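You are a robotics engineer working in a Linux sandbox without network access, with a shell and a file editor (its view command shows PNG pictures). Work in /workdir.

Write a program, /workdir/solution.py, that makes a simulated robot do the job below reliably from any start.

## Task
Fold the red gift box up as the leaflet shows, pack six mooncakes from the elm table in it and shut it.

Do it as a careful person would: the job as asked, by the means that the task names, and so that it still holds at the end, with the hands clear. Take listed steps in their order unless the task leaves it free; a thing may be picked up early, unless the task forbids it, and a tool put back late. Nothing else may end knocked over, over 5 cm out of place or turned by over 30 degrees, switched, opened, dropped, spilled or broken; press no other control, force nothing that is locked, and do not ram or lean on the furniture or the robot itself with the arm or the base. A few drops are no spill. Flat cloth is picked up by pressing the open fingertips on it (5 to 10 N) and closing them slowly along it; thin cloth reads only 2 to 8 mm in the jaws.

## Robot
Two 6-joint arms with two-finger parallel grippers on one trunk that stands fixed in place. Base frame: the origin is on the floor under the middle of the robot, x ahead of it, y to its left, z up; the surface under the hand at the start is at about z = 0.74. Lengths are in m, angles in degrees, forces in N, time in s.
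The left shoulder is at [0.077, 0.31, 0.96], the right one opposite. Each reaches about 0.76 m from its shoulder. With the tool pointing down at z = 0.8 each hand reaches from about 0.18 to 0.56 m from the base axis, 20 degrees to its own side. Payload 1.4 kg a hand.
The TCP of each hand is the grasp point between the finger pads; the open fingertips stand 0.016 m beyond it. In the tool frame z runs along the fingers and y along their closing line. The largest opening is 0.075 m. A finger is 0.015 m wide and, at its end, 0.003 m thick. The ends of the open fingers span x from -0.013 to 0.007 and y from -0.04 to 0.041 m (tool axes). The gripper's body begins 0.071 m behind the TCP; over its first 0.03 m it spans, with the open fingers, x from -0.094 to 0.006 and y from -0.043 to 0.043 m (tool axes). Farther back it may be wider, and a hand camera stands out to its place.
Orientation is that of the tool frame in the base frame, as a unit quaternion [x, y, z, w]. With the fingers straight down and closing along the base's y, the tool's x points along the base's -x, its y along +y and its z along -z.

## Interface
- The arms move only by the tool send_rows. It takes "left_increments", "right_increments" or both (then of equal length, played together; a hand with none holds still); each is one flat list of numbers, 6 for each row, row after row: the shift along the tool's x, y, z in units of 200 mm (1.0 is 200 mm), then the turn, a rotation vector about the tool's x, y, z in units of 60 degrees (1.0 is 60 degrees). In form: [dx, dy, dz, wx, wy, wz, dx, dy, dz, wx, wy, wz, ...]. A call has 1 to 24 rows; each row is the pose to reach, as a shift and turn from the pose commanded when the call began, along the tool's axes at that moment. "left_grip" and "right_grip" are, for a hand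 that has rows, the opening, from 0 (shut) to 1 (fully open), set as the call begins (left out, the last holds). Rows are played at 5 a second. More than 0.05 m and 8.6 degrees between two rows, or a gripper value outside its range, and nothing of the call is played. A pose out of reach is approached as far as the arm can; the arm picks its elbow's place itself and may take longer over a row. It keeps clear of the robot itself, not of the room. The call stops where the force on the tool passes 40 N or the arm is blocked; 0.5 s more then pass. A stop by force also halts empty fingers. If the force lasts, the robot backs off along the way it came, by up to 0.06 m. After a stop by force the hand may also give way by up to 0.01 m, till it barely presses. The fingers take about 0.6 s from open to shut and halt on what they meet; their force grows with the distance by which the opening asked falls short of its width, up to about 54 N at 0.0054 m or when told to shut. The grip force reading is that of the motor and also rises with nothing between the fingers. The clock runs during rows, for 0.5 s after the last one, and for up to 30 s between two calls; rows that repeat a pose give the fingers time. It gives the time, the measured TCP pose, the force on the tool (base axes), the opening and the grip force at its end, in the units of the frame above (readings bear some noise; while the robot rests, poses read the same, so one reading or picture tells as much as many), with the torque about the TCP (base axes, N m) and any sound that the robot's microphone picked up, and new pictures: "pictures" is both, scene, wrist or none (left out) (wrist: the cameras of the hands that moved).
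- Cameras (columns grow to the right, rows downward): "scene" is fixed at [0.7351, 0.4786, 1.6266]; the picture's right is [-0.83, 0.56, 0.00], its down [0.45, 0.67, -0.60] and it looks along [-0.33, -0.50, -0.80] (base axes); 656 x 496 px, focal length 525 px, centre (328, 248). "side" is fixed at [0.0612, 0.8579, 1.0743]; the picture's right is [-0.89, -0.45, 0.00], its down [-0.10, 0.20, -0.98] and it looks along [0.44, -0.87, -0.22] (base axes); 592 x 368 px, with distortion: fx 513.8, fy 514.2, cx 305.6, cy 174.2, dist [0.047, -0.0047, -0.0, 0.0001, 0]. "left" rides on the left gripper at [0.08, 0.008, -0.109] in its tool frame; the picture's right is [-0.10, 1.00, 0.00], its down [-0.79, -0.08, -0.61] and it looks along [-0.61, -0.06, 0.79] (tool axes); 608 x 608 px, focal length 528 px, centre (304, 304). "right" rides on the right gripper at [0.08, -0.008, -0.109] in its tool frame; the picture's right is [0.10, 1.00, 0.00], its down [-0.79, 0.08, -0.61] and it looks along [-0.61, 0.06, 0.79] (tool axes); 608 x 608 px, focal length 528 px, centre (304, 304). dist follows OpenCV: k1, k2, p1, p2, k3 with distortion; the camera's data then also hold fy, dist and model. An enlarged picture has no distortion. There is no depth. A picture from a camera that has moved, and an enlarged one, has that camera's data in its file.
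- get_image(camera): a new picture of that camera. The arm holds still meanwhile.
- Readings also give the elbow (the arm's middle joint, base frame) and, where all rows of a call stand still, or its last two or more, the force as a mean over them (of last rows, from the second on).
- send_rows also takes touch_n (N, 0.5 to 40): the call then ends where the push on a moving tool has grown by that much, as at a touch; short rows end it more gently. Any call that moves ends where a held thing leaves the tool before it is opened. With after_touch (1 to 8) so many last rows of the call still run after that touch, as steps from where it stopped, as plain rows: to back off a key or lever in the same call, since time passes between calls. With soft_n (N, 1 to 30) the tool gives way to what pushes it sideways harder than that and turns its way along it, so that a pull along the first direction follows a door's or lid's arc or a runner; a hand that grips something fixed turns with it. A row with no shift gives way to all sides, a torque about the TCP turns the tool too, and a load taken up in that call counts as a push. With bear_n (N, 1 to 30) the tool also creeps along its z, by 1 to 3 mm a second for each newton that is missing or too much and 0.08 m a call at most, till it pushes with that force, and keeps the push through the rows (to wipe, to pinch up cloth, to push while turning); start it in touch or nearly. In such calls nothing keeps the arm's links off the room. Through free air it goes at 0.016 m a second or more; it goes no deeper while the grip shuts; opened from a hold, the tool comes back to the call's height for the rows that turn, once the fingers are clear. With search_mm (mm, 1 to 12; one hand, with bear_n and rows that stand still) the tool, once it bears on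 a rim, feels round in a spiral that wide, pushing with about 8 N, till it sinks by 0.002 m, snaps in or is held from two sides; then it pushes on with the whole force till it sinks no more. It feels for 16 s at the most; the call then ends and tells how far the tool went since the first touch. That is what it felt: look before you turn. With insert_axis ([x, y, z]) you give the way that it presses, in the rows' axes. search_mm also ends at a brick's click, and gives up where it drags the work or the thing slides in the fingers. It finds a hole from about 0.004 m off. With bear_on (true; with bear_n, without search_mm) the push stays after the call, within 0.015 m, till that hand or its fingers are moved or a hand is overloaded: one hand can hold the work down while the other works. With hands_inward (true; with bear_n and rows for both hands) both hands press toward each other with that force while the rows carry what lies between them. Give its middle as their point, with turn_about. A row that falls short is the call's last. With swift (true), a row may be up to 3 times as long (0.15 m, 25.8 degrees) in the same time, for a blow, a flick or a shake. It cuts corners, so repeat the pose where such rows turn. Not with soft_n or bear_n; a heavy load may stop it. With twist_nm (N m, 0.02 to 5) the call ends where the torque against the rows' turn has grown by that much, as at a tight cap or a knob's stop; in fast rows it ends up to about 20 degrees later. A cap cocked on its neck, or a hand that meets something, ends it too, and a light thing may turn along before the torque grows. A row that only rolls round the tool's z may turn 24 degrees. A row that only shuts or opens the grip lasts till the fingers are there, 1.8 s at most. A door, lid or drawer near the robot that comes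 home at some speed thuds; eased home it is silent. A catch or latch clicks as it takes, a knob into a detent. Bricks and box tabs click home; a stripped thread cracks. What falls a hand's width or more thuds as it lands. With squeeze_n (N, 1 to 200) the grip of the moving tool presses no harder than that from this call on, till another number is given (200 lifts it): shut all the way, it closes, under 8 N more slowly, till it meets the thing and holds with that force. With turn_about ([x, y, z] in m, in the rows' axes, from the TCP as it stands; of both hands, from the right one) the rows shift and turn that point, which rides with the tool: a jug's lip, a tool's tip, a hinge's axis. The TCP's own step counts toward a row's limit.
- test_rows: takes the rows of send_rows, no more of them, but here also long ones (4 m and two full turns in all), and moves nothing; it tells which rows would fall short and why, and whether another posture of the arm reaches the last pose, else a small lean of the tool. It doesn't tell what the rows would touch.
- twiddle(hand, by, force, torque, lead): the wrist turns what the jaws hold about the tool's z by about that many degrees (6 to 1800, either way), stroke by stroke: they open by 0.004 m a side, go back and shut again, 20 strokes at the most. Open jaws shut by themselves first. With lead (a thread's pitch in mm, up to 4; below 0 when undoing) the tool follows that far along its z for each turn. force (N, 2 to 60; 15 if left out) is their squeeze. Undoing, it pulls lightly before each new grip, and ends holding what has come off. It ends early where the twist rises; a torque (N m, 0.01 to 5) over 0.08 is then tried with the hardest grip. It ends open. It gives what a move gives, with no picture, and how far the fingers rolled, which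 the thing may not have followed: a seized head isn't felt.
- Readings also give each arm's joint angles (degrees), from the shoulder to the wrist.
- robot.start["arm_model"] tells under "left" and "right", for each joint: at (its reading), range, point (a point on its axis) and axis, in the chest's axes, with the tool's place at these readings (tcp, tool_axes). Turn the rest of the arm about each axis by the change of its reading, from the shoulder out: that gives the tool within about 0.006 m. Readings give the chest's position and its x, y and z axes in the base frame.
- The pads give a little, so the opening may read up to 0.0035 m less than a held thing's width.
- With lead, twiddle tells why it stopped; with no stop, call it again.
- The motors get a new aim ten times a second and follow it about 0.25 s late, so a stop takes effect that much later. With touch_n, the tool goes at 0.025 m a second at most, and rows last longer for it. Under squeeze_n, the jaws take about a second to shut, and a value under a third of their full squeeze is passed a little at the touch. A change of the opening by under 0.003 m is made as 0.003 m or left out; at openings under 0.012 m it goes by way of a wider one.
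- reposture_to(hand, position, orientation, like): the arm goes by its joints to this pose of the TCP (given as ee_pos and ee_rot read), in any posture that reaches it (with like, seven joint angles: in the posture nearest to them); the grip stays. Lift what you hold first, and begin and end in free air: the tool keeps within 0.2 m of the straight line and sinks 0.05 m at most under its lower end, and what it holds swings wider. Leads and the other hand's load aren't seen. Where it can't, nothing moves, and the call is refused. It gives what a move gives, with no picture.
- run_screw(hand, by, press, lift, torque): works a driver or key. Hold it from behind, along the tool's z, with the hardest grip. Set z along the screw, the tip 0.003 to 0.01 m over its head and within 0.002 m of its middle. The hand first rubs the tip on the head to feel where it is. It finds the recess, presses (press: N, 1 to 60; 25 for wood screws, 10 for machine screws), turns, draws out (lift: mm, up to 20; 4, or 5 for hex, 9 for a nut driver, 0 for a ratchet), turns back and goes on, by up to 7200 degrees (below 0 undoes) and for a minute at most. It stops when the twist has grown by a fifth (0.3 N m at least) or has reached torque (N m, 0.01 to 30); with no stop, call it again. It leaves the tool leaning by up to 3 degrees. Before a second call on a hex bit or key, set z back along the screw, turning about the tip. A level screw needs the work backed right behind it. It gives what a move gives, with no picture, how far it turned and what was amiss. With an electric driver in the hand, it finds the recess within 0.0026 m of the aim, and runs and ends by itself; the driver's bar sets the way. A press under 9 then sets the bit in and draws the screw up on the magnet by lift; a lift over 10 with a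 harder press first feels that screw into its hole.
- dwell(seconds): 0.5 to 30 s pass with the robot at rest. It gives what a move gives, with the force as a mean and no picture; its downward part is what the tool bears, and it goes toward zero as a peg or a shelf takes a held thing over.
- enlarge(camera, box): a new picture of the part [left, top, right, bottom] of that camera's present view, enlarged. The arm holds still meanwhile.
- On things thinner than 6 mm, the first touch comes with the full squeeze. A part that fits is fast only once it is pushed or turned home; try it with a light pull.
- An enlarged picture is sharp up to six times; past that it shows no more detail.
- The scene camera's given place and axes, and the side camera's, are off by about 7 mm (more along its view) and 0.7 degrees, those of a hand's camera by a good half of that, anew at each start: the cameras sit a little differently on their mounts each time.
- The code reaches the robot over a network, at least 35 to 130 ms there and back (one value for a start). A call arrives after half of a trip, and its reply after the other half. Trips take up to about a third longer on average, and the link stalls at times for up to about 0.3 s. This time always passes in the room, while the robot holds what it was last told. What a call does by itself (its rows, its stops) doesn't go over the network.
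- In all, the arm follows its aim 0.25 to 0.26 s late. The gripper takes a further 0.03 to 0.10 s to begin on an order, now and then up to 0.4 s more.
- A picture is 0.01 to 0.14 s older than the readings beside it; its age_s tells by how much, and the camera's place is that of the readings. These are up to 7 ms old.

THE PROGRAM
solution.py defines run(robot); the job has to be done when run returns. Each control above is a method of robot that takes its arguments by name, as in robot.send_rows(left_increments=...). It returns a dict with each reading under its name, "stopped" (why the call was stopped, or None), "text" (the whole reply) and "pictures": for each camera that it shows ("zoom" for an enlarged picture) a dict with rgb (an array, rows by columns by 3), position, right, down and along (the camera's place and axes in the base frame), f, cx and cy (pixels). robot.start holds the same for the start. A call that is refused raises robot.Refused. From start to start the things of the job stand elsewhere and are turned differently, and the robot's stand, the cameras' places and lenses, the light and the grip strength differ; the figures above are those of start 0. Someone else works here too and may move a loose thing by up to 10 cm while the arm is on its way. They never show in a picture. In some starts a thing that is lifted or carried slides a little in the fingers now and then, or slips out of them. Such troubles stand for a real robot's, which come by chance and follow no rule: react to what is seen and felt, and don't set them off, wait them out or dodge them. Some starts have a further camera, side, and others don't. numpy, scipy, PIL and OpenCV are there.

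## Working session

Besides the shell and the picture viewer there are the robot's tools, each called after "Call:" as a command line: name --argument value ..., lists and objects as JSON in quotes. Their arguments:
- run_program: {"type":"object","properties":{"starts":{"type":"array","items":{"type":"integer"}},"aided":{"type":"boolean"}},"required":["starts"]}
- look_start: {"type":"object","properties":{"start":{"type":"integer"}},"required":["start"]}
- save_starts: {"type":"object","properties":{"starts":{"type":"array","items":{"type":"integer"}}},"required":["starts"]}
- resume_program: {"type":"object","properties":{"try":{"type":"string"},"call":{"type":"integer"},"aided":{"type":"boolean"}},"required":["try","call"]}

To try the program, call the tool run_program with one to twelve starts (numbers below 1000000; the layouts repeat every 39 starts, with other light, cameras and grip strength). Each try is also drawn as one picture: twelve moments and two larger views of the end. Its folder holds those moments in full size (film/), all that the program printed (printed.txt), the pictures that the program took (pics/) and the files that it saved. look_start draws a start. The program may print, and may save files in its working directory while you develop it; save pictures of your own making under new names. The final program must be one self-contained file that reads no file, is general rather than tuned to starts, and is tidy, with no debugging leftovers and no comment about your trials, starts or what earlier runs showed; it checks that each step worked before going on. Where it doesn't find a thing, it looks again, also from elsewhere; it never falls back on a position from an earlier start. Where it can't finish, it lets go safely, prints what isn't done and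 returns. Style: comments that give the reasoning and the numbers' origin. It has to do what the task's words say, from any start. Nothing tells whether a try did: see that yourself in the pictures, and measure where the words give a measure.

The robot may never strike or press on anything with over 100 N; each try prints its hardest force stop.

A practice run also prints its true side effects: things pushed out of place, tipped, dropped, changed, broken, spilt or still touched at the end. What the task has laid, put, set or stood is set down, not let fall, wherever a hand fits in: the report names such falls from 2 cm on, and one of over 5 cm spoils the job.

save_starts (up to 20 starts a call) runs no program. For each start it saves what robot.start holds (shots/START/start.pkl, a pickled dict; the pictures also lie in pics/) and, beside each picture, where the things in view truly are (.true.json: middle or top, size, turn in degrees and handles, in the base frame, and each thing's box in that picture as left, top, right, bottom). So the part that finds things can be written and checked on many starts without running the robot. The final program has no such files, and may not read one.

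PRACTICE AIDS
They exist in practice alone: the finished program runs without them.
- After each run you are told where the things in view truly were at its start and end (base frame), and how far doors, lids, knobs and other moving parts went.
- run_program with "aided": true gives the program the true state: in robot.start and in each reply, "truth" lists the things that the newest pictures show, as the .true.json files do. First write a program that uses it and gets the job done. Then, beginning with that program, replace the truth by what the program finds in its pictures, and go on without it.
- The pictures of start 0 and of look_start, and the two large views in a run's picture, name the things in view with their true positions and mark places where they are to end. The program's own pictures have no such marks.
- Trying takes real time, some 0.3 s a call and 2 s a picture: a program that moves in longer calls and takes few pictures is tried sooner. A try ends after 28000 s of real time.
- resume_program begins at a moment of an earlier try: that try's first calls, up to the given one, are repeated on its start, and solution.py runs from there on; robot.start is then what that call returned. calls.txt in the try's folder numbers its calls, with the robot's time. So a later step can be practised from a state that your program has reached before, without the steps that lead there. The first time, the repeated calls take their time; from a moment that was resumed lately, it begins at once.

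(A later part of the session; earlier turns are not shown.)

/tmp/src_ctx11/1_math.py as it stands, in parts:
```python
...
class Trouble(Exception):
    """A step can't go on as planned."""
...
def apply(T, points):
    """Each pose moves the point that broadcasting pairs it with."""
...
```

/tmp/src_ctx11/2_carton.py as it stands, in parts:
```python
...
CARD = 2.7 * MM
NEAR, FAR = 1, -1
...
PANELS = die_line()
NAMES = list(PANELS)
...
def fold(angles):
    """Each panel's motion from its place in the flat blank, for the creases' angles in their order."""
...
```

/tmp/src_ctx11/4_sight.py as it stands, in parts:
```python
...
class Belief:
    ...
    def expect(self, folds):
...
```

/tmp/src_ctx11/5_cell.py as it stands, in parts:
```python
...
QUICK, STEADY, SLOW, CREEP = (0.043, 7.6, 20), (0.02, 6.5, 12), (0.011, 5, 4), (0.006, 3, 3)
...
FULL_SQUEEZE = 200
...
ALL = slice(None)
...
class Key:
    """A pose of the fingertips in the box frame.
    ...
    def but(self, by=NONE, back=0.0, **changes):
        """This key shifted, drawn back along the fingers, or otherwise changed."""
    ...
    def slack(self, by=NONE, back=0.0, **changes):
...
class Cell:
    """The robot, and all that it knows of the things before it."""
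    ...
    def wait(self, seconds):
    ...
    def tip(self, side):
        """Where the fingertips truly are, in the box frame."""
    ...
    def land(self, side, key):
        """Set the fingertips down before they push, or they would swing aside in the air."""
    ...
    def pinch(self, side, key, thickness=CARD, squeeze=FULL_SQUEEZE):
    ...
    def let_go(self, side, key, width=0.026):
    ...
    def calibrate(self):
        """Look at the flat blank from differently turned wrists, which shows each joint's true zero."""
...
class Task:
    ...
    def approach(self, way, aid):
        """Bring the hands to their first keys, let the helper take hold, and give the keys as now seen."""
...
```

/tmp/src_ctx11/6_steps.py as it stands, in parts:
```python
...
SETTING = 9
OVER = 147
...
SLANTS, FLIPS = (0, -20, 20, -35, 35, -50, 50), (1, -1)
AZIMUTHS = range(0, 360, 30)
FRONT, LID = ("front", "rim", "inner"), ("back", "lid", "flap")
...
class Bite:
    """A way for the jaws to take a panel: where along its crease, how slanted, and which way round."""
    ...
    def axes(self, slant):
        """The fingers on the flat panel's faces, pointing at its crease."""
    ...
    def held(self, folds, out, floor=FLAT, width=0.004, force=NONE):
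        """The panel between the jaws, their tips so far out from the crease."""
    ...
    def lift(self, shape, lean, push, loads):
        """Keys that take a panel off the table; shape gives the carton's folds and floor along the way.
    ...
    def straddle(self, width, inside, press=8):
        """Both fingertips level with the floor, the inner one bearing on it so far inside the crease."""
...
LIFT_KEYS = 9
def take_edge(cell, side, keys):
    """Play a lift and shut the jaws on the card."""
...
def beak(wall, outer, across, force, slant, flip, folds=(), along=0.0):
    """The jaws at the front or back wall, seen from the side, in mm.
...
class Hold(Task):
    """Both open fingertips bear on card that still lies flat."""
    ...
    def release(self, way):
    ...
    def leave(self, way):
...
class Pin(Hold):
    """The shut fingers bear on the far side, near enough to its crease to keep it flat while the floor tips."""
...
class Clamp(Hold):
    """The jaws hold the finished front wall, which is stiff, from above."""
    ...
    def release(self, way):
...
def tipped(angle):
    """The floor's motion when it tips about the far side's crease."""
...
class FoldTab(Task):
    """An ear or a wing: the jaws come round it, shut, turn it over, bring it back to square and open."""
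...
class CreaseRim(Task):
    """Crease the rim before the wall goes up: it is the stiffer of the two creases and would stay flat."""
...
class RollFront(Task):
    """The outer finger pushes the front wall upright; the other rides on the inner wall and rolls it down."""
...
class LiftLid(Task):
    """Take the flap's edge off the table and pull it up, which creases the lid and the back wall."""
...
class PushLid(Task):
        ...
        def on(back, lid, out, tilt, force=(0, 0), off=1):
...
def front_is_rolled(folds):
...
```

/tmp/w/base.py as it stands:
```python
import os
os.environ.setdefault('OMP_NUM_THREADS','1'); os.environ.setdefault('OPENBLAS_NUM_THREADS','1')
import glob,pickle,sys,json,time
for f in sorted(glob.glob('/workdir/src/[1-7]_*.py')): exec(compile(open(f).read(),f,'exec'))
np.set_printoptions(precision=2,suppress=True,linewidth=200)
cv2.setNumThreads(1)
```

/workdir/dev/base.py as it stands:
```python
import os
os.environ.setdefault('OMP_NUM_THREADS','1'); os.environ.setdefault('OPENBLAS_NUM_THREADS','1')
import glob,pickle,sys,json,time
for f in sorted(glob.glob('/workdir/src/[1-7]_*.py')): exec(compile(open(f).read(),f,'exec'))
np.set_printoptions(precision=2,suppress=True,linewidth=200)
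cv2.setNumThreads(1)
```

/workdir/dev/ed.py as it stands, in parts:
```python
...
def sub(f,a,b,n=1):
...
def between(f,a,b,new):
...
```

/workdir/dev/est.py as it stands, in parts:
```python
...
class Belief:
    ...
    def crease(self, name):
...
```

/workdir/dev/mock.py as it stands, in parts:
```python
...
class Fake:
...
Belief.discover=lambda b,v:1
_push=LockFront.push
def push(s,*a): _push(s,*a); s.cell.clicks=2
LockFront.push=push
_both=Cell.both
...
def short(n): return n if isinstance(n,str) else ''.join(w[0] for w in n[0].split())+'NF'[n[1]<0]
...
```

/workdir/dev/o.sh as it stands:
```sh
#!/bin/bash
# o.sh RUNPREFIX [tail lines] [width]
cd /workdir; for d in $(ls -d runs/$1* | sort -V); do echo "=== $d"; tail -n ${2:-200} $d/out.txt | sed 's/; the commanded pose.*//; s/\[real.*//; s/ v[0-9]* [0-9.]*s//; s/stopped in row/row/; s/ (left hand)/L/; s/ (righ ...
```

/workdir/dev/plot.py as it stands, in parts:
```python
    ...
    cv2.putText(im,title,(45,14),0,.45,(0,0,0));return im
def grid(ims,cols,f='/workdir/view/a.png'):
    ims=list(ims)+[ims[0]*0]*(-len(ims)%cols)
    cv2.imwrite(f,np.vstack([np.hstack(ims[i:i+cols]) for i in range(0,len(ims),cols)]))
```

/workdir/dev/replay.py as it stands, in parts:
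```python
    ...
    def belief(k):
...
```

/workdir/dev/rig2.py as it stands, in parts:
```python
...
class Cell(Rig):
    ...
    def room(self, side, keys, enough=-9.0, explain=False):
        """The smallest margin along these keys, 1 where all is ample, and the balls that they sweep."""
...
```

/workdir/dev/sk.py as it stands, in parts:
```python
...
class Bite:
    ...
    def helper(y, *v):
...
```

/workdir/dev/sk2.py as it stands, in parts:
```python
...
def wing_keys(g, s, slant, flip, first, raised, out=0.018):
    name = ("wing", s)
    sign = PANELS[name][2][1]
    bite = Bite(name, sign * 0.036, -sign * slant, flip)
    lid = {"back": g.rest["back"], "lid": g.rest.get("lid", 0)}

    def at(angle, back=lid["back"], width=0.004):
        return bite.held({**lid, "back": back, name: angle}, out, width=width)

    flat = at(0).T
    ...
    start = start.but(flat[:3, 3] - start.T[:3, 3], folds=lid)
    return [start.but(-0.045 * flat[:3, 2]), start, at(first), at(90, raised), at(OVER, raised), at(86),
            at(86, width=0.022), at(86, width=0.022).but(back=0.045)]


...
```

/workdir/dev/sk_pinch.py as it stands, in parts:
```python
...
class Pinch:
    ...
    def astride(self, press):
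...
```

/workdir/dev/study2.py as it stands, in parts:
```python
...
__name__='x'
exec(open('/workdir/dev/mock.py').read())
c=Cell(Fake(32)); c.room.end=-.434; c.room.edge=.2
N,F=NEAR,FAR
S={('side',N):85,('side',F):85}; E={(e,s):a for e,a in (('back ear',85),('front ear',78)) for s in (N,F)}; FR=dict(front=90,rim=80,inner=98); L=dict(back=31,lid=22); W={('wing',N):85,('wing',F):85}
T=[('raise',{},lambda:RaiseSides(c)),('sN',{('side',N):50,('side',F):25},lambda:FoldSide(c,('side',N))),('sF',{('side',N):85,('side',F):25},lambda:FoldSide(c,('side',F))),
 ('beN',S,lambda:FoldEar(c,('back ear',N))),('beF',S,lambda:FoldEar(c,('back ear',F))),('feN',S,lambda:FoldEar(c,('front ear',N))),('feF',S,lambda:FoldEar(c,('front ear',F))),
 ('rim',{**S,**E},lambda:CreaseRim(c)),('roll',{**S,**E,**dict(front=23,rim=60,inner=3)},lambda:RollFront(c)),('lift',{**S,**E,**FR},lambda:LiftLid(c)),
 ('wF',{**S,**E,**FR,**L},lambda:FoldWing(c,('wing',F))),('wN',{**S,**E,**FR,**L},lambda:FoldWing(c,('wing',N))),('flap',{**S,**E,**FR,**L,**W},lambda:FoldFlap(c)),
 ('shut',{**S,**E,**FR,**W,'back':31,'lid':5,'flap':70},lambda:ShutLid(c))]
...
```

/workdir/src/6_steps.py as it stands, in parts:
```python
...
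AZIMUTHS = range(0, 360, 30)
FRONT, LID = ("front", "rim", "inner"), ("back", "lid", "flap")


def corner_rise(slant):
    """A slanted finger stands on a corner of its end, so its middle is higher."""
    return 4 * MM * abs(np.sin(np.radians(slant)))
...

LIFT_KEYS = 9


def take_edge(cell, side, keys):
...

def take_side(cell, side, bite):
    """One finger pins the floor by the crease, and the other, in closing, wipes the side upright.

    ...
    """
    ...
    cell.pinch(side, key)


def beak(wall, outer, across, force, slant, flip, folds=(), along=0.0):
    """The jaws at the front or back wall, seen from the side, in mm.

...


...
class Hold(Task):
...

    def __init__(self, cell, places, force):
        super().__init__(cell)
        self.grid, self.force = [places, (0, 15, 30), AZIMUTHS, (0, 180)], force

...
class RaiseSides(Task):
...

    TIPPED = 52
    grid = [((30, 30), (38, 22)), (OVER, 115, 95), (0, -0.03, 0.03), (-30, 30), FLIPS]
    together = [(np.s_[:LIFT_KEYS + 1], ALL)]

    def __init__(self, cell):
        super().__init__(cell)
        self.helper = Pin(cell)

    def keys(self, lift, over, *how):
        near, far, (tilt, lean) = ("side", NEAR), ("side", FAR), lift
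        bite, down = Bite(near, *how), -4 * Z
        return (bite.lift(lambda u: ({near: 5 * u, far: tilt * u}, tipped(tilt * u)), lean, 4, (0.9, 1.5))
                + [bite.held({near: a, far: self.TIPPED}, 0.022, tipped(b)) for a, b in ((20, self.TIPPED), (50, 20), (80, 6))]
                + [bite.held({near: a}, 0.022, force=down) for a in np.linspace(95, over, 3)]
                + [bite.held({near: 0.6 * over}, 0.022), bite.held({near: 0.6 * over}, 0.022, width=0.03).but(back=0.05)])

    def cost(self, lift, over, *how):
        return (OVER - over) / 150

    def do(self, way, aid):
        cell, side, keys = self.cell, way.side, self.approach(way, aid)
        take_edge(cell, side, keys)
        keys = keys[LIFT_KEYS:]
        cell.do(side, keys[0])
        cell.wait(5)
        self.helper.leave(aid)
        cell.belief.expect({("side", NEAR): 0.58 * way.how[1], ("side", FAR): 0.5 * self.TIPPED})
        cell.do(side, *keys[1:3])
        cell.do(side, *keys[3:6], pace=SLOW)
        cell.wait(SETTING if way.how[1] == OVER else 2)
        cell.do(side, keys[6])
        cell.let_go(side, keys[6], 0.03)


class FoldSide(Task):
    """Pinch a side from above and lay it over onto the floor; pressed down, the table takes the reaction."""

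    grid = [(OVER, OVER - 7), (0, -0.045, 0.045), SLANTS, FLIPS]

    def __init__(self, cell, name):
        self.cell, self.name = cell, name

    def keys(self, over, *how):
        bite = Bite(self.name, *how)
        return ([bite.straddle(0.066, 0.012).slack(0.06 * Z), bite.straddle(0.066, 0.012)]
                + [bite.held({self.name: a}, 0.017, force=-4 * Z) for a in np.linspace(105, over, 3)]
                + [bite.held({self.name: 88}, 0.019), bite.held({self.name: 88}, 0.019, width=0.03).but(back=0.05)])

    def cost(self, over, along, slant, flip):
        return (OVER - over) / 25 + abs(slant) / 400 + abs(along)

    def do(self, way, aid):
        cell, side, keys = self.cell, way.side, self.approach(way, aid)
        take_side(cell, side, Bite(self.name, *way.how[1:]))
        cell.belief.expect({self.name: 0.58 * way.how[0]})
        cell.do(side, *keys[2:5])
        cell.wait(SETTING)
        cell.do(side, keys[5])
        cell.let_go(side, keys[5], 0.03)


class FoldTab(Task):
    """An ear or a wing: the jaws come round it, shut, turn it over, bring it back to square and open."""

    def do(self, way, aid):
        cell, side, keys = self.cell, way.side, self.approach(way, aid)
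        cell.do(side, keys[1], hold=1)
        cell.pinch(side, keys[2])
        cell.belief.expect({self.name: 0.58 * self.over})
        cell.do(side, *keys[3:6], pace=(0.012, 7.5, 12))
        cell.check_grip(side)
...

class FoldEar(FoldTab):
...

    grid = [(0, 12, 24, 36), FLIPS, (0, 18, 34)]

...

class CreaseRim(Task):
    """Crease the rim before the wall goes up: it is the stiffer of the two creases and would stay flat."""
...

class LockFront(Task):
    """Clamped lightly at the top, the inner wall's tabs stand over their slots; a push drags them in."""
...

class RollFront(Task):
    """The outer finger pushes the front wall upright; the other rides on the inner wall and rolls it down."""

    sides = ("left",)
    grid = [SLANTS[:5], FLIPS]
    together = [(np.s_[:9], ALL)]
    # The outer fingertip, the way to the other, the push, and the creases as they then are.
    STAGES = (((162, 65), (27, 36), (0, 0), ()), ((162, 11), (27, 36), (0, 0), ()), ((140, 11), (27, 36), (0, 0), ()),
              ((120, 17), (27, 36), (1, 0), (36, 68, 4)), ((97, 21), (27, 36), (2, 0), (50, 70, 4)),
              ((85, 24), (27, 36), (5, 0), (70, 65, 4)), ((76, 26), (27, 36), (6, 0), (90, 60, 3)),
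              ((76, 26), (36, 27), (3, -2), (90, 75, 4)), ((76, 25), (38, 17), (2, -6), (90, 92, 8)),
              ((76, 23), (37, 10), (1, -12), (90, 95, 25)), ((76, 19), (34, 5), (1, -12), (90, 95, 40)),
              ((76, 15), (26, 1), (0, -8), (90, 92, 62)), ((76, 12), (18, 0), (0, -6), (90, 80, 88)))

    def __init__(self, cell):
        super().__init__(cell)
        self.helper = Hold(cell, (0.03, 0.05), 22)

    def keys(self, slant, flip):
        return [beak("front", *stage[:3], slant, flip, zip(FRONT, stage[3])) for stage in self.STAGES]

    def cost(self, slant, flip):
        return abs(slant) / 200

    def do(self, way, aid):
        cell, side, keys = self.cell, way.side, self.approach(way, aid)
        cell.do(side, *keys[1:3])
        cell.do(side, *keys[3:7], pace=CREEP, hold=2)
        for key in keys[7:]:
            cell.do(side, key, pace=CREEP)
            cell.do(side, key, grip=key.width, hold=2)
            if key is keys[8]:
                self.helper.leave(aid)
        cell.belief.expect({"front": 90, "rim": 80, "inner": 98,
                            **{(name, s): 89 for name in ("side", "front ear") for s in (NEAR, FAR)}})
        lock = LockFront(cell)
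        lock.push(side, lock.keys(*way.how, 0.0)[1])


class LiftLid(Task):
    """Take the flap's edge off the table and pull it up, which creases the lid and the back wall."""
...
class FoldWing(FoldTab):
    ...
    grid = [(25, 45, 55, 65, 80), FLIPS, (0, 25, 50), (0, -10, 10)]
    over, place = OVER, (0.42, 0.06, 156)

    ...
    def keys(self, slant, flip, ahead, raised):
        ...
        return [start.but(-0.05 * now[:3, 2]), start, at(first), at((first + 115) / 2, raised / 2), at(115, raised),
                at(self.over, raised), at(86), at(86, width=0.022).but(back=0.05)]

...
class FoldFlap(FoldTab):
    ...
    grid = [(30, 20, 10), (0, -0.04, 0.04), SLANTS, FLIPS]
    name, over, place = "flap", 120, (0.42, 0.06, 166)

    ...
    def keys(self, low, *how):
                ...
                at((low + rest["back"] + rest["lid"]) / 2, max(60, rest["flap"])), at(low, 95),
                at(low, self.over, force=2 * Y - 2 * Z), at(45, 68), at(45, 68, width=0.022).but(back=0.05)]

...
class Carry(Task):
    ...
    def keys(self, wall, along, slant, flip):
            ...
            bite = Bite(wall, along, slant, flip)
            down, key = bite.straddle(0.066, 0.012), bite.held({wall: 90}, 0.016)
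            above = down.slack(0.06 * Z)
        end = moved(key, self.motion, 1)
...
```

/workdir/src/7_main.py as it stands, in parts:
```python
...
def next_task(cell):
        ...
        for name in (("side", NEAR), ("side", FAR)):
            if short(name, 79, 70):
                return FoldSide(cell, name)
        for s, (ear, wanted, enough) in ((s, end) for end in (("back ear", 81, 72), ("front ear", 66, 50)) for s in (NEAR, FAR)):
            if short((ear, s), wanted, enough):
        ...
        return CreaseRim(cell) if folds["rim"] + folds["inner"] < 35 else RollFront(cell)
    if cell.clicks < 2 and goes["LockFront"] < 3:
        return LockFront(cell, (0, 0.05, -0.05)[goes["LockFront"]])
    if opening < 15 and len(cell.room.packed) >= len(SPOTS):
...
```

```bash
cd /workdir; grep -h -A1 -E "^sF@" runs/09[12]*/out.txt | grep -v "^--" | sed 's/\[real.*//; s/ v[0-9]* [0-9.]*s//' | cut -c1-120; dev/o.sh 092_start30 200 150 | sed -n 1,45p | cut -c1-130
```

```text
sF@62 0.97 left (147, 0, 20, -1)   
   call 70 stopped in row 3 (left hand): the held thing left the tool; the commanded pose is now the measured one  
sF@55 0.98 left (147, 0, 20, -1)   
   call 63 stopped in row 3 (left hand): the held thing left the tool; the commanded pose is now the measured one  
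sF@71 0.93 left (147, 0, 35, -1)   
   call 76 stopped in row 3 (left hand): the held thing left the tool; the commanded pose is now the measured one  
sF@74 0.49 right (140, 0.045, -35, 1)   
  look@92 t=183 B(0.438,0.067,163) sN84 sF82 | err(4,-0,-0.1) ri+8 in-6  cakes 8+0
sF@61 0.93 left (147, 0, 35, -1)   
  look@79 t=157 B(0.407,-0.038,178) sN81 sF87 feF-12 beF-12 wF3 | err(0,-2,0.5)   cakes 9+0
sF@77 0.66 right (140, 0, -35, 1)   
  look@93 t=218 B(0.508,0.012,144) sN78 sF83 | err(1,2,-0.6)   cakes 10+0
sF@124 0.94 left (147, -0.045, 20, -1)   
  look@140 t=345 B(0.507,0.101,213) sN74 sF84 | err(9,-4,-0.3) ri-5  cakes 11+0
sF@85 0.58 right (140, 0, -20, 1)   
  look@101 t=234 B(0.432,-0.012,166) sN75 sF83 | err(4,2,-0.5)   cakes 9+0
sF@77 0.93 left (147, 0, 35, -1)   
  look@93 t=224 B(0.409,0.002,181) sN71 sF87 feF-12 beF-12 | err(1,5,-0.3)   cakes 9+0
sF@76 0.90 right (147, 0.045, 0, 1)   
  look@92 t=242 B(0.420,-0.027,150) sN77 sF86 feF-9 beF-9 | err(-2,-9,1.1)  STALE? in=13 VISION FAIL cakes 9+0
sF@138 0.73 right (147, 0.045, 0, 1)   
  look@153 t=410 B(0.382,0.012,157) sN77 sF86 feF-9 beN86 beF66 | err(-3,-7,0.6) ri+89 STALE? fr=64 in=64 VISION FAIL ca
sF@89 0.65 right (140, 0.045, -20, 1)   
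  look@105 t=238 B(0.425,0.060,163) sN78 sF83 | err(4,1,-0.2) in-8 ri+10  cakes 8+0
sF@89 0.59 left (147, -0.045, 35, -1)   
  look@105 t=246 B(0.432,-0.008,172) sN72 sF87 feF-9 beF-12 wF3 | err(0,-2,1.0)   cakes 9+0
sF@61 0.88 right (147, 0, 0, 1)   
  look@77 t=174 B(0.369,-0.088,154) sN79 sF87 feF-10 beF-11 | err(6,4,-0.3)   cakes 8+0
sF@124 1.03 right (147, 0, 0, 1)   
  look@139 t=332 B(0.365,-0.076,145) ba-6 li5 sN79 sF87 feF-10 beN86 beF57 | err(7,6,0.1) ba+5 beN+4  cakes 9+0
sF@155 1.03 right (147, 0, 0, 1)   
  look@170 t=406 B(0.366,-0.073,137) ba-6 li5 sN79 sF87 feF-8 beN86 beF31 | err(6,7,0.2)   cakes 8+0
sF@199 1.02 right (147, 0, 0, 1)   
  look@214 t=508 B(0.356,-0.065,155) ba-7 li6 sN79 sF87 feF-8 beN86 beF42 | err(8,5,-0.0) beN+6 ba+5  cakes 8+0
sF@230 1.03 right (147, 0, 0, 1)   
  look@245 t=586 B(0.351,-0.063,148) ba-7 li6 sN79 sF87 feF-8 beN86 beF28 | err(8,6,0.3) ba+4 beN+5  cakes 7+0
=== runs/092_start30
 calibrate@19 t=62 B(0.412,-0.023,150) | err(-7,-7,0.5) cakes 7+0
RaiseSides@19 0.56 left ((30, 30), 115, -0.03, -30, 1) (0.045, 5, 270, 0) 
 look@46 t=116 B(0.413,-0.016,151) sN62 sF27 | err(-4,-9,0.6) cakes 9+0
sN@46 0.98 right (147, 0, 20, -1) 
 look@61 t=165 B(0.413,-0.022,150) sN76 sF27 | err(-5,-8,0.2) STALE? sF=96 VF cakes 9+0
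sN@61 0.97 right (147, 0, 20, -1) 
 look@76 t=204 B(0.410,-0.024,150) sN78 sF27 | err(-3,-9,1.2) cakes 9+0
sF@76 0.90 right (147, 0.045, 0, 1) 
 look@92 t=242 B(0.420,-0.027,150) sN77 sF86 feF-9 beF-9 | err(-2,-9,1.1) STALE? in=13 VF cakes 9+0
beN@92 0.79 left (0, 1, 18) (0.22, 30, 300, 180) 
 look@109 t=287 B(0.419,-0.023,150) sN75 sF86 feF-9 beN86 beF-9 | err(-1,-9,1.2) STALE? fr=57 ri=64 in=55 VF cakes 8+0
Carry@109 1.04 right (('side', 1), 0, 0, -1) -> (0.39,0.00,164) 
 look@122 t=327 B(0.397,0.003,164) sN78 sF86 feF-9 beN86 beF-9 | err(-4,-7,1.2) cakes 9+0
beF@122 0.94 right (0, 1, 0) (-0.135, 0, 240, 0) 
 look@138 t=368 B(0.386,0.011,156) sN78 sF73 feF-9 beN86 beF72 | err(-2,-7,1.3) STALE? fr=61 ri=78 in=28 VF cakes 9+0
sF@138 0.73 right (147, 0.045, 0, 1) 
 look@153 t=410 B(0.382,0.012,157) sN77 sF86 feF-9 beN86 beF66 | err(-3,-7,0.6) ri+89 STALE? fr=64 in=64 VF cakes 8+0
beF@153 0.92 left (24, 1, 0) (0.22, 30, 330, 180) 
 look@169 t=449 B(0.383,0.012,157) sN77 sF86 feF-9 beN86 beF85 | err(-3,-7,0.6) ri+94 STALE? fr=58 in=84 VF cakes 8+0
feN@169 1.01 left (0, -1, 0) (0.16, 0, 240, 0) 
 look@185 t=494 B(0.383,0.013,157) sN77 sF86 feN80 feF-9 beN86 beF85 | err(-3,-8,0.5) ri+69 STALE? fr=69 in=107 VF cakes 8+0
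feF@185 0.80 left (24, -1, 34) (0.16, 0, 180, 0) 
 look@201 t=539 B(0.389,0.011,155) sN77 sF87 feN80 feF81 beN86 beF85 | err(-3,-8,0.9) fr+66 STALE? ri=87 in=72 VF cakes 8+0
CreaseRim@201 1.02 left (20, -0.018, 30, -1) (0.04, 0, 180, 0) 
 look@230 t=605 B(0.390,0.007,155) fr23 ri58 in5 sN75 sF83 feN80 feF80 beN86 beF85 | err(1,-8,1.0) in+21 ri-19 STALE? fr=44 VF cak
RollFront@230 0.85 left (35, -1) (0.05, 0, 180, 0) 
 look@263 t=674 B(0.373,0.034,158) fr52 ri58 in49 sN79 sF88 feN81 feF89 beN86 beF85 | err(1,-9,1.1) feN-97 in+26 ri-22 VF cakes 9+
Carry@263 0.98 right (('side', -1), 0, -20, 1) -> (0.36,0.00,164) 
 look@276 t=697 B(0.365,0.008,165) fr52 ri58 in49 sN79 sF86 feN80 feF84 beN86 beF85 | err(-0,-9,1.3) ri+5 cakes 8+0
RollFront@276 0.67 left (20, -1) (0.05, 0, 180, 0) 
 call 295 row 1L: slip
 call 297 row 2L: slip
 look@311 t=759 B(0.359,0.017,166) fr53 ri56 in55 sN82 sF88 feN82 feF89 beN86 beF85 | err(1,2,1.7) feN-90 li-8 fr+40 STALE? beF=8 
Carry@311 0.98 right (('side', -1), 0, -20, 1) -> (0.36,0.00,172) 
 look@324 t=785 B(0.367,0.001,173) fr52 ri56 in55 sN82 sF86 feN81 feF84 beN86 beF85 | err(-4,-3,1.5) feN+12 ri+19 in-21 VF cakes 8
RollFront@324 0.92 left (20, -1) (0.05, 0, 180, 0) 
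 call 339 row 2L: slip
 look@358 t=848 B(0.363,0.010,174) fr52 ri31 in70 sN87 sF87 feN80 feF89 beN86 beF85 | err(-2,-3,1.6) feN-9 in+38 ri+50 fr+9 VF cak
RollFront@358 0.92 left (20, -1) (0.05, 0, 180, 0) 
 look@399 t=938 B(0.348,0.053,163) fr52 ri30 in72 sN78 sF86 feN80 feF89 beN86 beF85 | err(-5,-8,-0.8) feN-88 fl+7 li-4 ri-19 wF-4 
RollFront@399 0.93 left (20, -1) (0.05, 0, 150, 0) 
 look@432 t=1012 B(0.325,0.013,168) fr71 ri33 in57 sN60 sF64 feN99 feF96 beN86 beF85 | err(4,-2,1.7) in-5 ri+30 feN-8 fr+16 li-7 b
Carry@432 0.97 right (('side', -1), 0, -20, 1) -> (0.42,0.03,156) 
 look@445 t=1048 B(0.418,0.040,157) fr71 ri33 in57 sN60 sF81 feN99 feF95 beN86 beF85 | err(2,-12,1.4) in-14 STALE? ri=52 VF cakes 
```

```bash
cd /workdir; cat dev/ed.py; cat > /tmp/e1.py <<'EOF'
exec(open('/workdir/dev/ed.py').read())
between(6,'def take_side(','def beak(','''def astride(bite, folds):
    """The open jaws on both sides of a side's crease; the floor has to be pinned only if the side lies low."""
    key = bite.straddle(0.066, 0.012)
    return key if folds[bite.name] < 42 else key.slack(0.018 * Z)


def take_side(cell, side, bite):
    """The outer finger wipes a side upright as the jaws shut. Gives their distance from the crease.

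    Up to some 60 degrees the side's edge sticks to the pad and lifts the hand, so the push stays on.
    """
    key = astride(bite, cell.belief.folds)
    if key.force.any():
        cell.land(side, key)
        for width, inside in ((0.04, 0.008), (0.02, 0.006), (0.01, 0.004)):
            key = bite.straddle(width, inside, 12)
            cell.do(side, key, grip=width, hold=2)
    else:
        cell.do(side, key)
        key = bite.held({bite.name: 90}, SIDE_HOLD, force=-2 * Z)
    cell.pinch(side, key)
    return np.clip(cell.tip(side)[2, 3] - CARD / 2, 0.014, 0.032)


''')
sub(6,'LIFT_KEYS = 9\n','LIFT_KEYS = 9\nSIDE_HOLD = 0.022  # nearer to the crease, the inner finger would jam in the fold\n')
between(6,'    TIPPED = 52','class FoldTab(','''    TIPPED = 52
    grid = [((30, 30), (38, 22)), (0, -0.03, 0.03), (-30, 30), FLIPS]
    together = [(np.s_[:LIFT_KEYS + 1], ALL)]

    def __init__(self, cell):
        super().__init__(cell)
        self.helper = Pin(cell)

    def keys(self, lift, *how):
        near, far, (tilt, lean) = ("side", NEAR), ("side", FAR), lift
        bite = Bite(near, *how)
        eased = bite.held({near: 55}, 0.022)
        return (bite.lift(lambda u: ({near: 5 * u, far: tilt * u}, tipped(tilt * u)), lean, 4, (0.9, 1.5))
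                + [bite.held({near: a, far: self.TIPPED}, 0.022, tipped(b)) for a, b in ((20, self.TIPPED), (50, 20), (80, 6))]
                + [bite.held({near: 95}, 0.022, force=-4 * Z), eased, eased.but(back=0.05, width=0.03)])

    def do(self, way, aid):
        cell, side, keys = self.cell, way.side, self.approach(way, aid)
        take_edge(cell, side, keys)
        keys = keys[LIFT_KEYS:]
        cell.do(side, keys[0])
        cell.wait(5)
        self.helper.leave(aid)
        cell.belief.expect({("side", NEAR): 53, ("side", FAR): 28})
        cell.do(side, *keys[1:3])
        cell.do(side, keys[3], pace=SLOW)
        cell.wait(4)
        cell.do(side, keys[4])
        cell.let_go(side, keys[4], 0.03)


class FoldSide(Task):
    """Pinch a side from above and lay it over onto the floor; pressed down, the table takes the reaction.

    A side that leans out holds its front ear up, and the front wall's rim would jam on that.
    """

    grid = [(0, -0.045, 0.045), SLANTS, FLIPS]

    def __init__(self, cell, name):
        self.cell, self.name, self.over = cell, name, OVER + 2 + 2 * min(cell.goes[name], 2)

    def keys(self, *how, out=SIDE_HOLD):
        bite = Bite(self.name, *how)
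        start, eased = astride(bite, self.folds), bite.held({self.name: 88}, out + 0.002)
        return ([start.slack((0.065 - start.T[2, 3]) * Z), start]
                + [bite.held({self.name: a}, out, force=-4 * Z) for a in np.linspace(105, self.over, 3)]
                + [eased, eased.but(back=0.05, width=0.03)])

    def cost(self, along, slant, flip):
        return abs(slant) / 400 + abs(along)

    def do(self, way, aid):
        cell, side = self.cell, way.side
        self.approach(way, aid)
        keys = self.keys(*way.how, out=take_side(cell, side, Bite(self.name, *way.how)))
        # The ears meet the floor before the side is quite over, and stay bent back a little.
        cell.belief.expect({self.name: 87, **{(ear, self.name[1]): -12 for ear in ("front ear", "back ear")
                                              if self.folds[ear, self.name[1]] < 20}})
        cell.do(side, *keys[2:5])
        cell.wait(SETTING)
        cell.do(side, keys[5])
        cell.let_go(side, keys[5], 0.03)


''')
sub(6,'''        cell.belief.expect({self.name: 0.58 * self.over})
''','''        cell.belief.expect({self.name: 0.58 * keys[5].folds[self.name]})
''')
between(6,'    grid = [(0, 12, 24, 36), FLIPS, (0, 18, 34)]','class CreaseRim(','''    def __init__(self, cell, name):
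        self.cell, self.name = cell, name
        # At a pinch the front wall pushes its ears home as it rises; the back wall would jam on its own.
        self.grid = [(OVER,) if name[0] == "back ear" else (OVER, 135), (0, 12, 24, 36), FLIPS, (0, 18, 34)]
        folds = self.folds
        places = (-0.1, -0.135) * (abs(folds["front"]) < 8) + (0.16, 0.19, 0.22) * (abs(folds["back"] + folds["lid"]) < 8)
        self.helper = Clamp(cell) if front_is_rolled(folds) else Hold(cell, places or (0,), 16)

    def keys(self, over, lean, flip, ahead):
        wall, rest = PANELS[self.name][0], self.folds[self.name]
        bite = Bite(self.name, 0, -self.name[1] * PANELS[self.name][2][0] * (90 - lean), flip)
        # A finger's heel slopes out at 36 degrees. Where it faces the crease, it has to clear the side.
        out = 0.024 + 0.017 * np.tan(np.radians(36 - lean)) * (bite.axes(bite.slant)[:, 0] @ bite.out > 0)

        def at(angle, width=0.004):
            return bite.held({wall: self.folds[wall], self.name: angle}, out, width=width)

        first, skew = rest + ahead, np.tan(np.radians(ahead))
        start = at(first, 0.028 + 0.03 * skew)
        start = start.but(-flip * start.T[:3, 1] * (out + 0.004) * skew, folds={})
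        return ([start.but(back=0.05), start] + [at(a) for a in np.linspace(first, over, 4)]
                + [at(86), at(86, 0.022).but(back=0.05)])

    def cost(self, over, lean, flip, ahead):
        return (OVER - over) / 40 + ahead / 200 + lean / 400


''')
between(6,'class LockFront(','class LiftLid(','''class RollFront(Task):
    """The outer finger pushes the front wall upright; the other rides on the inner wall and rolls it down."""

    sides = ("left",)
    grid = [SLANTS[:5], FLIPS]
    # The outer fingertip, the way to the other, the push, and the creases as they then are.
    STAGES = (((162, 65), (27, 36), (0, 0), ()), ((162, 11), (27, 36), (0, 0), ()), ((140, 11), (27, 36), (0, 0), ()),
              ((120, 17), (27, 36), (1, 0), (36, 68, 4)), ((97, 21), (27, 36), (2, 0), (50, 70, 4)),
              ((85, 24), (27, 36), (5, 0), (70, 65, 4)), ((76, 26), (27, 36), (6, 0), (90, 60, 3)),
              ((76, 26), (36, 27), (4, -1), (90, 75, 4)), ((76, 25), (38, 17), (3, -3), (90, 92, 8)),
              ((76, 23), (37, 10), (3, -4), (90, 95, 25)), ((76, 19), (34, 5), (3, -4), (90, 95, 40)),
              ((76, 15), (26, 1), (2, -3), (90, 92, 62)), ((76, 13), (19, 0), (1, -2), (90, 80, 88)),
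              ((77, 13), (13, 0), (0, 0), (90, 70, 108)))

    def __init__(self, cell):
        super().__init__(cell)
        self.helper = Hold(cell, (0.04, 0.058), 22, (0, 15, 30, 42))

    def keys(self, slant, flip):
        return [beak("front", *stage[:3], slant, flip, zip(FRONT, stage[3])) for stage in self.STAGES]

    def cost(self, slant, flip):
        return abs(slant) / 200

    def do(self, way, aid):
        cell, side, keys, extra = self.cell, way.side, self.approach(way, aid), 0
        cell.do(side, *keys[1:3])
        cell.do(side, *keys[3:7], pace=CREEP, hold=2)
        for key, shut in itertools.product(keys[7:], (False, True, True)):
            cell.do(side, key.but(force=key.force - extra * Z), pace=CREEP, grip=key.width if shut else None, hold=1)
            # An ear that stands proud holds the roof up, and with it the hand; that takes more push.
            extra = np.clip(extra + 500 * (cell.tip(side)[2, 3] - key.T[2, 3] - 0.002), 0, 14)
        cell.belief.expect({**LOCKED, "rim": 72, "inner": 106})
        cell.wait(3)
        cell.let_go(side, keys[-1])
        self.helper.release(aid)


class LockFront(Task):
    """Clamped lightly at the top, the inner wall's tabs stand over their slots; a push drags them in."""

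    sides = ("left",)
    grid = [SLANTS[:5], FLIPS, (0, 0.05, -0.05)]

    def keys(self, slant, flip, along):
        key = beak("front", (84, 26), (26, 0), (0, 0), slant, flip, along=along)
        rim = key.but([0, 0.002, 0.018], width=0, force=-18 * Z)
        return [key.but(0.05 * Z), key, key.but(force=-18 * Z), rim.slack(0.012 * Z), rim]

    def cost(self, slant, flip, along):
        return abs(slant) / 200 + abs(along)

    def do(self, way, aid):
        cell, side, (above, key, _, over_rim, rim) = self.cell, way.side, self.approach(way, aid)
        cell.do(side, key, hold=1)
        cell.do(side, key, grip=0, squeeze_n=10, hold=9)
        for force in (6, 12, 18):
            if cell.clicks < 2:
                cell.do(side, key.but(force=-force * Z), pace=(0.004, 3, 3), hold=3)
        cell.do(side, Key(cell.tip(side)), grip=0.014, squeeze_n=FULL_SQUEEZE, hold=4)
        cell.let_go(side, key)
        if cell.clicks < 2:
            # The tabs are in the slots' mouths by now, so a press on the rim sends them home.
            cell.do(side, over_rim, grip=0, hold=2)
            cell.land(side, rim)
            cell.wait(1)
            cell.do(side, rim.slack(), above)
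        if cell.clicks < 2:
            raise Trouble("the tabs haven't clicked")


''')
sub(6,'''    def __init__(self, cell, places, force):
        super().__init__(cell)
        self.grid, self.force = [places, (0, 15, 30), AZIMUTHS, (0, 180)], force''','''    def __init__(self, cell, places, force, tilts=(0, 15, 30)):
        super().__init__(cell)
        self.grid, self.force = [places, tilts, AZIMUTHS, (0, 180)], force''')
sub(6,'''FRONT, LID = ("front", "rim", "inner"), ("back", "lid", "flap")
''','''FRONT, LID = ("front", "rim", "inner"), ("back", "lid", "flap")
# With its tabs in their slots, the front wall holds these creases fast.
LOCKED = {"front": 89.3, "rim": 80, "inner": 99, **{("side", s): 88.3 for s in (NEAR, FAR)},
          **{("front ear", s): 89.7 for s in (NEAR, FAR)}}
''')
sub(6,'over, place = OVER, (0.42, 0.06, 156)','place = (0.42, 0.06, 156)')
sub(6,'at(self.over, raised), at(86)','at(OVER, raised), at(86)')
sub(6,'name, over, place = "flap", 120, (0.42, 0.06, 166)','name, place = "flap", (0.42, 0.06, 166)')
sub(6,'at(low, self.over, force','at(low, 120, force')
sub(6,'''            down, key = bite.straddle(0.066, 0.012), bite.held({wall: 90}, 0.016)
            above = down.slack(0.06 * Z)''','''            down, key = astride(bite, self.folds), bite.held({wall: 90}, SIDE_HOLD)
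            above = down.slack((0.065 - down.T[2, 3]) * Z)''')
sub(7,'short(name, 79, 70)','short(name, 84, 78)')
sub(7,'("front ear", 66, 50)','("front ear", 72, 55)')
sub(7,'''    if cell.clicks < 2 and goes["LockFront"] < 3:
        return LockFront(cell, (0, 0.05, -0.05)[goes["LockFront"]])''','''    if cell.clicks < 2 and goes["LockFront"] < 3:
        return LockFront(cell)''')
EOF
python3 /tmp/e1.py; python3 - <<'EOF'
s=open('/workdir/dev/mock.py').read()
s=s.replace('''_push=LockFront.push
def push(s,*a): _push(s,*a); s.cell.clicks=2
LockFront.push=push''','''_lk=LockFront.do
def lk(s,*a):
    try: _lk(s,*a)
    except Trouble as e:
        if 'click' not in str(e): raise
    s.cell.clicks=2
LockFront.do=lk''')
open('/workdir/dev/mock.py','w').write(s)
EOF
sed -i "s/S={('side',N):85,('side',F):85}; E={(e,s):a for e,a in (('back ear',85),('front ear',78))/S={('side',N):87,('side',F):87,**{(e,s):-14 for e in ('back ear','front ear') for s in (N,F)}}; E={(e,s):a for e,a in (('back ear',85),('front ear',85))/" dev/study2.py
timeout 500 python3 dev/study2.py raise sN sF beN beF feN feF roll
```

```text
import glob
def sub(f,a,b,n=1):
    f=glob.glob('/workdir/src/%s*'%f)[0] if len(str(f))==1 else f
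    s=open(f).read(); assert s.count(a)==n,(f,s.count(a),a); open(f,'w').write(s.replace(a,b))
def between(f,a,b,new):
    "replace from the start of a up to (not including) b"
    f=glob.glob('/workdir/src/%s*'%f)[0] if len(str(f))==1 else f
    s=open(f).read(); assert s.count(a)==1,(f,s.count(a),a); i=s.index(a); j=s.index(b,i+1) if b else len(s); open(f,'w').write(s[:i]+new+s[j:])
raise    yaw [140, 148, 156, 164, 172, 180, 188, 196, 204, 212]
  y=0.00 x0.37  2  1  0 -1 -1 -1 -1 -1 -1  1 | x0.42  5  4  2  3  5  5  5  1  2  4 | x0.47  8  8  6  5  6 -1  8  6  6  8
  y=0.06 x0.37  1  1  1 -1 -1 -1 -1 -1 -1  1 | x0.42  1  3  1  1  0  1  1  4  5  6 | x0.47  4  6  5  3  3  8  9  9 10 10
  y=0.12 x0.37  1  1  1  0 -1 -1 -1 -1 -1  3 | x0.42  1  1  1  1 -1 -1  0  7 10 10 | x0.47  1  2  3  3 -1  8 10 10 10 10
   cpu/plan 0.147
sN    yaw [140, 148, 156, 164, 172, 180, 188, 196, 204, 212]
  y=0.00 x0.37 10  9 10  9  9  3  9  9 10  9 | x0.42 10 10  9  9  1 -1  1  9  9 10 | x0.47 10  9  9  2 -1 -1 -1  2  9  9
  y=0.06 x0.37 10  9 10  9  9  3  9  9 10  9 | x0.42 10 10  9  9  4 -1 -1  9  9 10 | x0.47  9  9  9  7 -1 -1 -1 -1  9  9
  y=0.12 x0.37  8  9  9  9  9  2  5  6 10  9 | x0.42  9  9  9  9  4 -1 -1  7  9 10 | x0.47  9  9  9 -1 -1 -1 -1 -1  6  9
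   cpu/plan 0.032
sF    yaw [140, 148, 156, 164, 172, 180, 188, 196, 204, 212]
  y=0.00 x0.37 10 10  7  9 10 10 10 10 10 10 | x0.42 10  6 -1 -1  7  9  9 10 10 10 | x0.47  3 -1 -1 -1 -1 -1  9  9  9  9
  y=0.06 x0.37 10 10 10 10 10 10 10 10 10 10 | x0.42  9  3 -1  1  9  9 10 10 10 10 | x0.47  6  1 -1 -1 -1  0  9  9  9 10
  y=0.12 x0.37 10  9  8 10 10 10 10 10 10 10 | x0.42 10  7  6  9 10 10 10 10 10 10 | x0.47  9  3 -1 -1 -1  3  9  9 10 10
   cpu/plan 0.048
beN    yaw [140, 148, 156, 164, 172, 180, 188, 196, 204, 212]
  y=0.00 x0.37 -1 -1 -1 -1  0  5  9  9  9 10 | x0.42  4  3  3  2  4  9  9  9 10 10 | x0.47  5  3  2  2  6  9  9  9 10 10
  y=0.06 x0.37 -1 -1  1  2  2  2  7  9  9  9 | x0.42  5  3  3  2  2  4  9  9  9 10 | x0.47  6  4  2  1  2  6  9  9  9 10
  y=0.12 x0.37 -1 -1  2  2  2  1  6  9  9  9 | x0.42  5  4  3  2  2  1  6  9  9  9 | x0.47  6  5  3  2  2  2  8  8  5 -1
   cpu/plan 0.109
beF    yaw [140, 148, 156, 164, 172, 180, 188, 196, 204, 212]
  y=0.00 x0.37 -1  0  7 10 10 10  8  7  4  1 | x0.42 -1  3  9 10  6  7  5  4 -1 -1 | x0.47 -1  4  1 -1 -1 -1 -1 -1 -1 -1
  y=0.06 x0.37  2 -1  1  8 10  7  6  4  4 -1 | x0.42 -1 -1  4  2 -1 -1 -1 -1 -1 -1 | x0.47 -1 -1 -1 -1 -1 -1 -1 -1 -1 -1
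  y=0.12 x0.37  1  2  5  5  3  2  3  1 -1 -1 | x0.42  3 -1 -1 -1 -1 -1 -1 -1 -1 -1 | x0.47 -1 -1 -1 -1 -1 -1 -1 -1 -1 -1
   cpu/plan 0.051
feN    yaw [140, 148, 156, 164, 172, 180, 188, 196, 204, 212]
  y=0.00 x0.37 10 10  9  9  9  7  4 -1 -1 -1 | x0.42 10 10 10  9  9  9  5 -1 -1 -1 | x0.47 10 10 10  9  9  9  8 -1 -1 -1
  y=0.06 x0.37 10 10 10  9  8  6  3  0 -1 -1 | x0.42 10 10 10 10  9  9  8  5 -1 -1 | x0.47 10 10 10 10  9  9  9  6 -1 -1
  y=0.12 x0.37 10 10 10  9  8  7  4  2 -1 -1 | x0.42 10 10 10 10 10  9  8  6  3 -1 | x0.47 10 10 10 10 10  9  9  9  5 -1
   cpu/plan 0.098
feF    yaw [140, 148, 156, 164, 172, 180, 188, 196, 204, 212]
  y=0.00 x0.37 -1  6  8  9 10 10 10 10  7  7 | x0.42 -1 -1 -1  8  8  9 10 10  9  7 | x0.47 -1 -1 -1 -1  1  0 -1 -1  6  7
  y=0.06 x0.37  1  8  9 10 10 10 10 10 10  7 | x0.42 -1 -1  4  8  9  9 10 10 10  9 | x0.47 -1 -1 -1 -1  7  6  6 10 10  9
  y=0.12 x0.37  9  9  9 10 10 10 10 10 10 10 | x0.42 -1 -1  2  8  9 10 10 10 10 10 | x0.47 -1 -1 -1 -1  8  8  9 10  9  9
   cpu/plan 0.077
roll    yaw [140, 148, 156, 164, 172, 180, 188, 196, 204, 212]
  y=0.00 x0.37  6  7  7  8  9  9  9  8 -1 -1 | x0.42  6  9  9  9  9  9  9  9  7  4 | x0.47  2  9  9  9  9  9  9  9  8  6
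  y=0.06 x0.37  6  7  9  9  9  9  9  9 -1 -1 | x0.42  6  8  9  9  9  9  9  9  9  5 | x0.47 -1  9  9  9  9  9  9  9  7  7
  y=0.12 x0.37  6  6  7  9  9  9  9  9 -1 -1 | x0.42  1  6  9  9  9  9  9  9  9  7 | x0.47 -1  8  9  9  9  9  9  9  7  7
   cpu/plan 0.067
```

```bash
cd /workdir; grep -E "^==|Not done" /tmp/mock_all.txt | cut -c1-110 | sed 's/== //; s/ cakes//' | paste - - 2>/dev/null | head -30; (python3 dev/mock.py $(seq 0 2 38) > /tmp/mock_a.txt 2>&1 &) 
```

```text
0 box [0.502, 0.014] 146.0 edge 0.26 end -0.53 leaflet x 0.65 6	1 box [0.494, 0.066] 203.0 edge 0.31 end -0.43 leaflet x 0.78 6
Not done: ('back ear', -1) doesn't work out.	2 box [0.461, -0.022] 195.0 edge 0.27 end -0.53 leaflet x 0.66 6
3 box [0.36, -0.035] 192.0 edge 0.15 end -0.54 leaflet x 0.52 6	Not done: cake 6 doesn't work out.
4 box [0.331, -0.004] 210.0 edge 0.17 end -0.52 leaflet x 0.53 6	5 box [0.489, 0.034] 177.0 edge 0.31 end -0.46 leaflet x 0.74 6
6 box [0.43, 0.036] 190.0 edge 0.26 end -0.51 leaflet x 0.72 6	7 box [0.37, -0.085] 154.0 edge 0.20 end -0.58 leaflet x 0.61 6
8 box [0.482, 0.062] 169.0 edge 0.31 end -0.46 leaflet x 0.70 6	Not done: ('back ear', -1) doesn't work out.
9 box [0.477, 0.024] 179.0 edge 0.26 end -0.47 leaflet x 0.67 6	10 box [0.489, 0.051] 187.0 edge 0.26 end -0.50 leaflet x 0.66 6
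11 box [0.477, 0.005] 157.0 edge 0.30 end -0.52 leaflet x 0.70 6	12 box [0.515, 0.106] 152.0 edge 0.35 end -0.43 leaflet x 0.77 6
Not done: ('back ear', -1) doesn't work out.	13 box [0.387, 0.036] 153.0 edge 0.21 end -0.49 leaflet x 0.61 6
14 box [0.503, 0.068] 170.0 edge 0.27 end -0.49 leaflet x 0.66 6	15 box [0.428, -0.104] 146.0 edge 0.26 end -0.59 leaflet x 0.69 6
16 box [0.449, 0.01] 182.0 edge 0.26 end -0.43 leaflet x 0.64 6	17 box [0.432, 0.096] 183.0 edge 0.26 end -0.43 leaflet x 0.67 6
18 box [0.445, 0.029] 150.0 edge 0.25 end -0.50 leaflet x 0.70 6	19 box [0.465, 0.111] 160.0 edge 0.23 end -0.43 leaflet x 0.68 6
20 box [0.531, 0.03] 147.0 edge 0.27 end -0.43 leaflet x 0.70 6	Not done: ('front ear', -1) doesn't work out.
21 box [0.465, 0.026] 207.0 edge 0.28 end -0.46 leaflet x 0.68 6	22 box [0.468, 0.003] 204.0 edge 0.27 end -0.43 leaflet x 0.72 6
23 box [0.395, 0.015] 182.0 edge 0.22 end -0.44 leaflet x 0.60 6	24 box [0.481, -0.014] 181.0 edge 0.30 end -0.53 leaflet x 0.71 6
25 box [0.469, 0.035] 146.0 edge 0.26 end -0.47 leaflet x 0.69 6	26 box [0.404, -0.036] 175.0 edge 0.26 end -0.53 leaflet x 0.69 6
27 box [0.49, 0.047] 194.0 edge 0.26 end -0.43 leaflet x 0.67 6	28 box [0.421, -0.016] 186.0 edge 0.22 end -0.51 leaflet x 0.67 6
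29 box [0.413, -0.005] 156.0 edge 0.26 end -0.51 leaflet x 0.69 6	30 box [0.402, -0.026] 150.0 edge 0.20 end -0.52 leaflet x 0.58 6
31 box [0.428, 0.052] 197.0 edge 0.25 end -0.48 leaflet x 0.63 6	32 box [0.422, 0.037] 181.0 edge 0.27 end -0.44 leaflet x 0.69 6
33 box [0.413, -0.03] 152.0 edge 0.22 end -0.52 leaflet x 0.68 6	34 box [0.401, 0.068] 192.0 edge 0.18 end -0.48 leaflet x 0.55 6
35 box [0.393, -0.033] 178.0 edge 0.22 end -0.50 leaflet x 0.48 6	36 box [0.538, 0.086] 196.0 edge 0.30 end -0.44 leaflet x 0.73 6
37 box [0.417, 0.031] 203.0 edge 0.21 end -0.52 leaflet x 0.59 6	38 box [0.367, 0.003] 187.0 edge 0.21 end -0.49 leaflet x 0.63 6
```

```bash
cd /workdir; cat > /tmp/lay.py <<'EOF'
import sys; args=sys.argv[1:]; sys.argv=sys.argv[:1]
__name__='x'
exec(open('/workdir/dev/mock.py').read())
def top(c,title='',extra=()):
    S=700; img=np.full((int(.72*S),int(1.1*S),3),235,np.uint8)
    def px(p): return (int((.5-p[1])*S),int((.85-p[0])*S))
    cv2.rectangle(img,px((.85,.5)),px((c.room.edge,c.room.end)),(150,200,220),-1)
    for p in c.room.leaflet: cv2.circle(img,px(p),2,(90,90,90),-1)
    for B,col in [(c.belief.box,(0,0,200))]+[(e,(0,150,0)) for e in extra]:
        M=B@fold(np.degrees(c.belief['folds']))
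        for k,n in enumerate(NAMES):
            o=PANELS[n][3]; P=apply(M[k],np.c_[o,0*o[:,0]]); cv2.polylines(img,[np.array([px(p) for p in P])],True,col,1)
    for p in c.room.loose: cv2.circle(img,px(p),int(.024*S),(0,90,160),-1)
    for s in (1,-1): cv2.circle(img,px((.14,.3*s)),6,(0,0,0),-1)
    cv2.putText(img,title,(10,25),0,.8,(0,0,0),2); return img
if args:
    imgs=[]
    for n in args:
        c=Cell(Fake(int(n))); c.calibrate(); imgs.append(top(c,n))
    imgs+=[0*imgs[0]]*(-len(imgs)%2)
    cv2.imwrite('/workdir/view/a.png',np.vstack([np.hstack(imgs[k:k+2]) for k in range(0,len(imgs),2)]))
EOF
python3 /tmp/lay.py 1 8 12 20
```

```text
box [0.494, 0.066] 203.0 edge 0.31 end -0.43 leaflet x 0.78 6 cakes
box [0.482, 0.062] 169.0 edge 0.31 end -0.46 leaflet x 0.70 6 cakes
box [0.515, 0.106] 152.0 edge 0.35 end -0.43 leaflet x 0.77 6 cakes
box [0.531, 0.03] 147.0 edge 0.27 end -0.43 leaflet x 0.70 6 cakes
```

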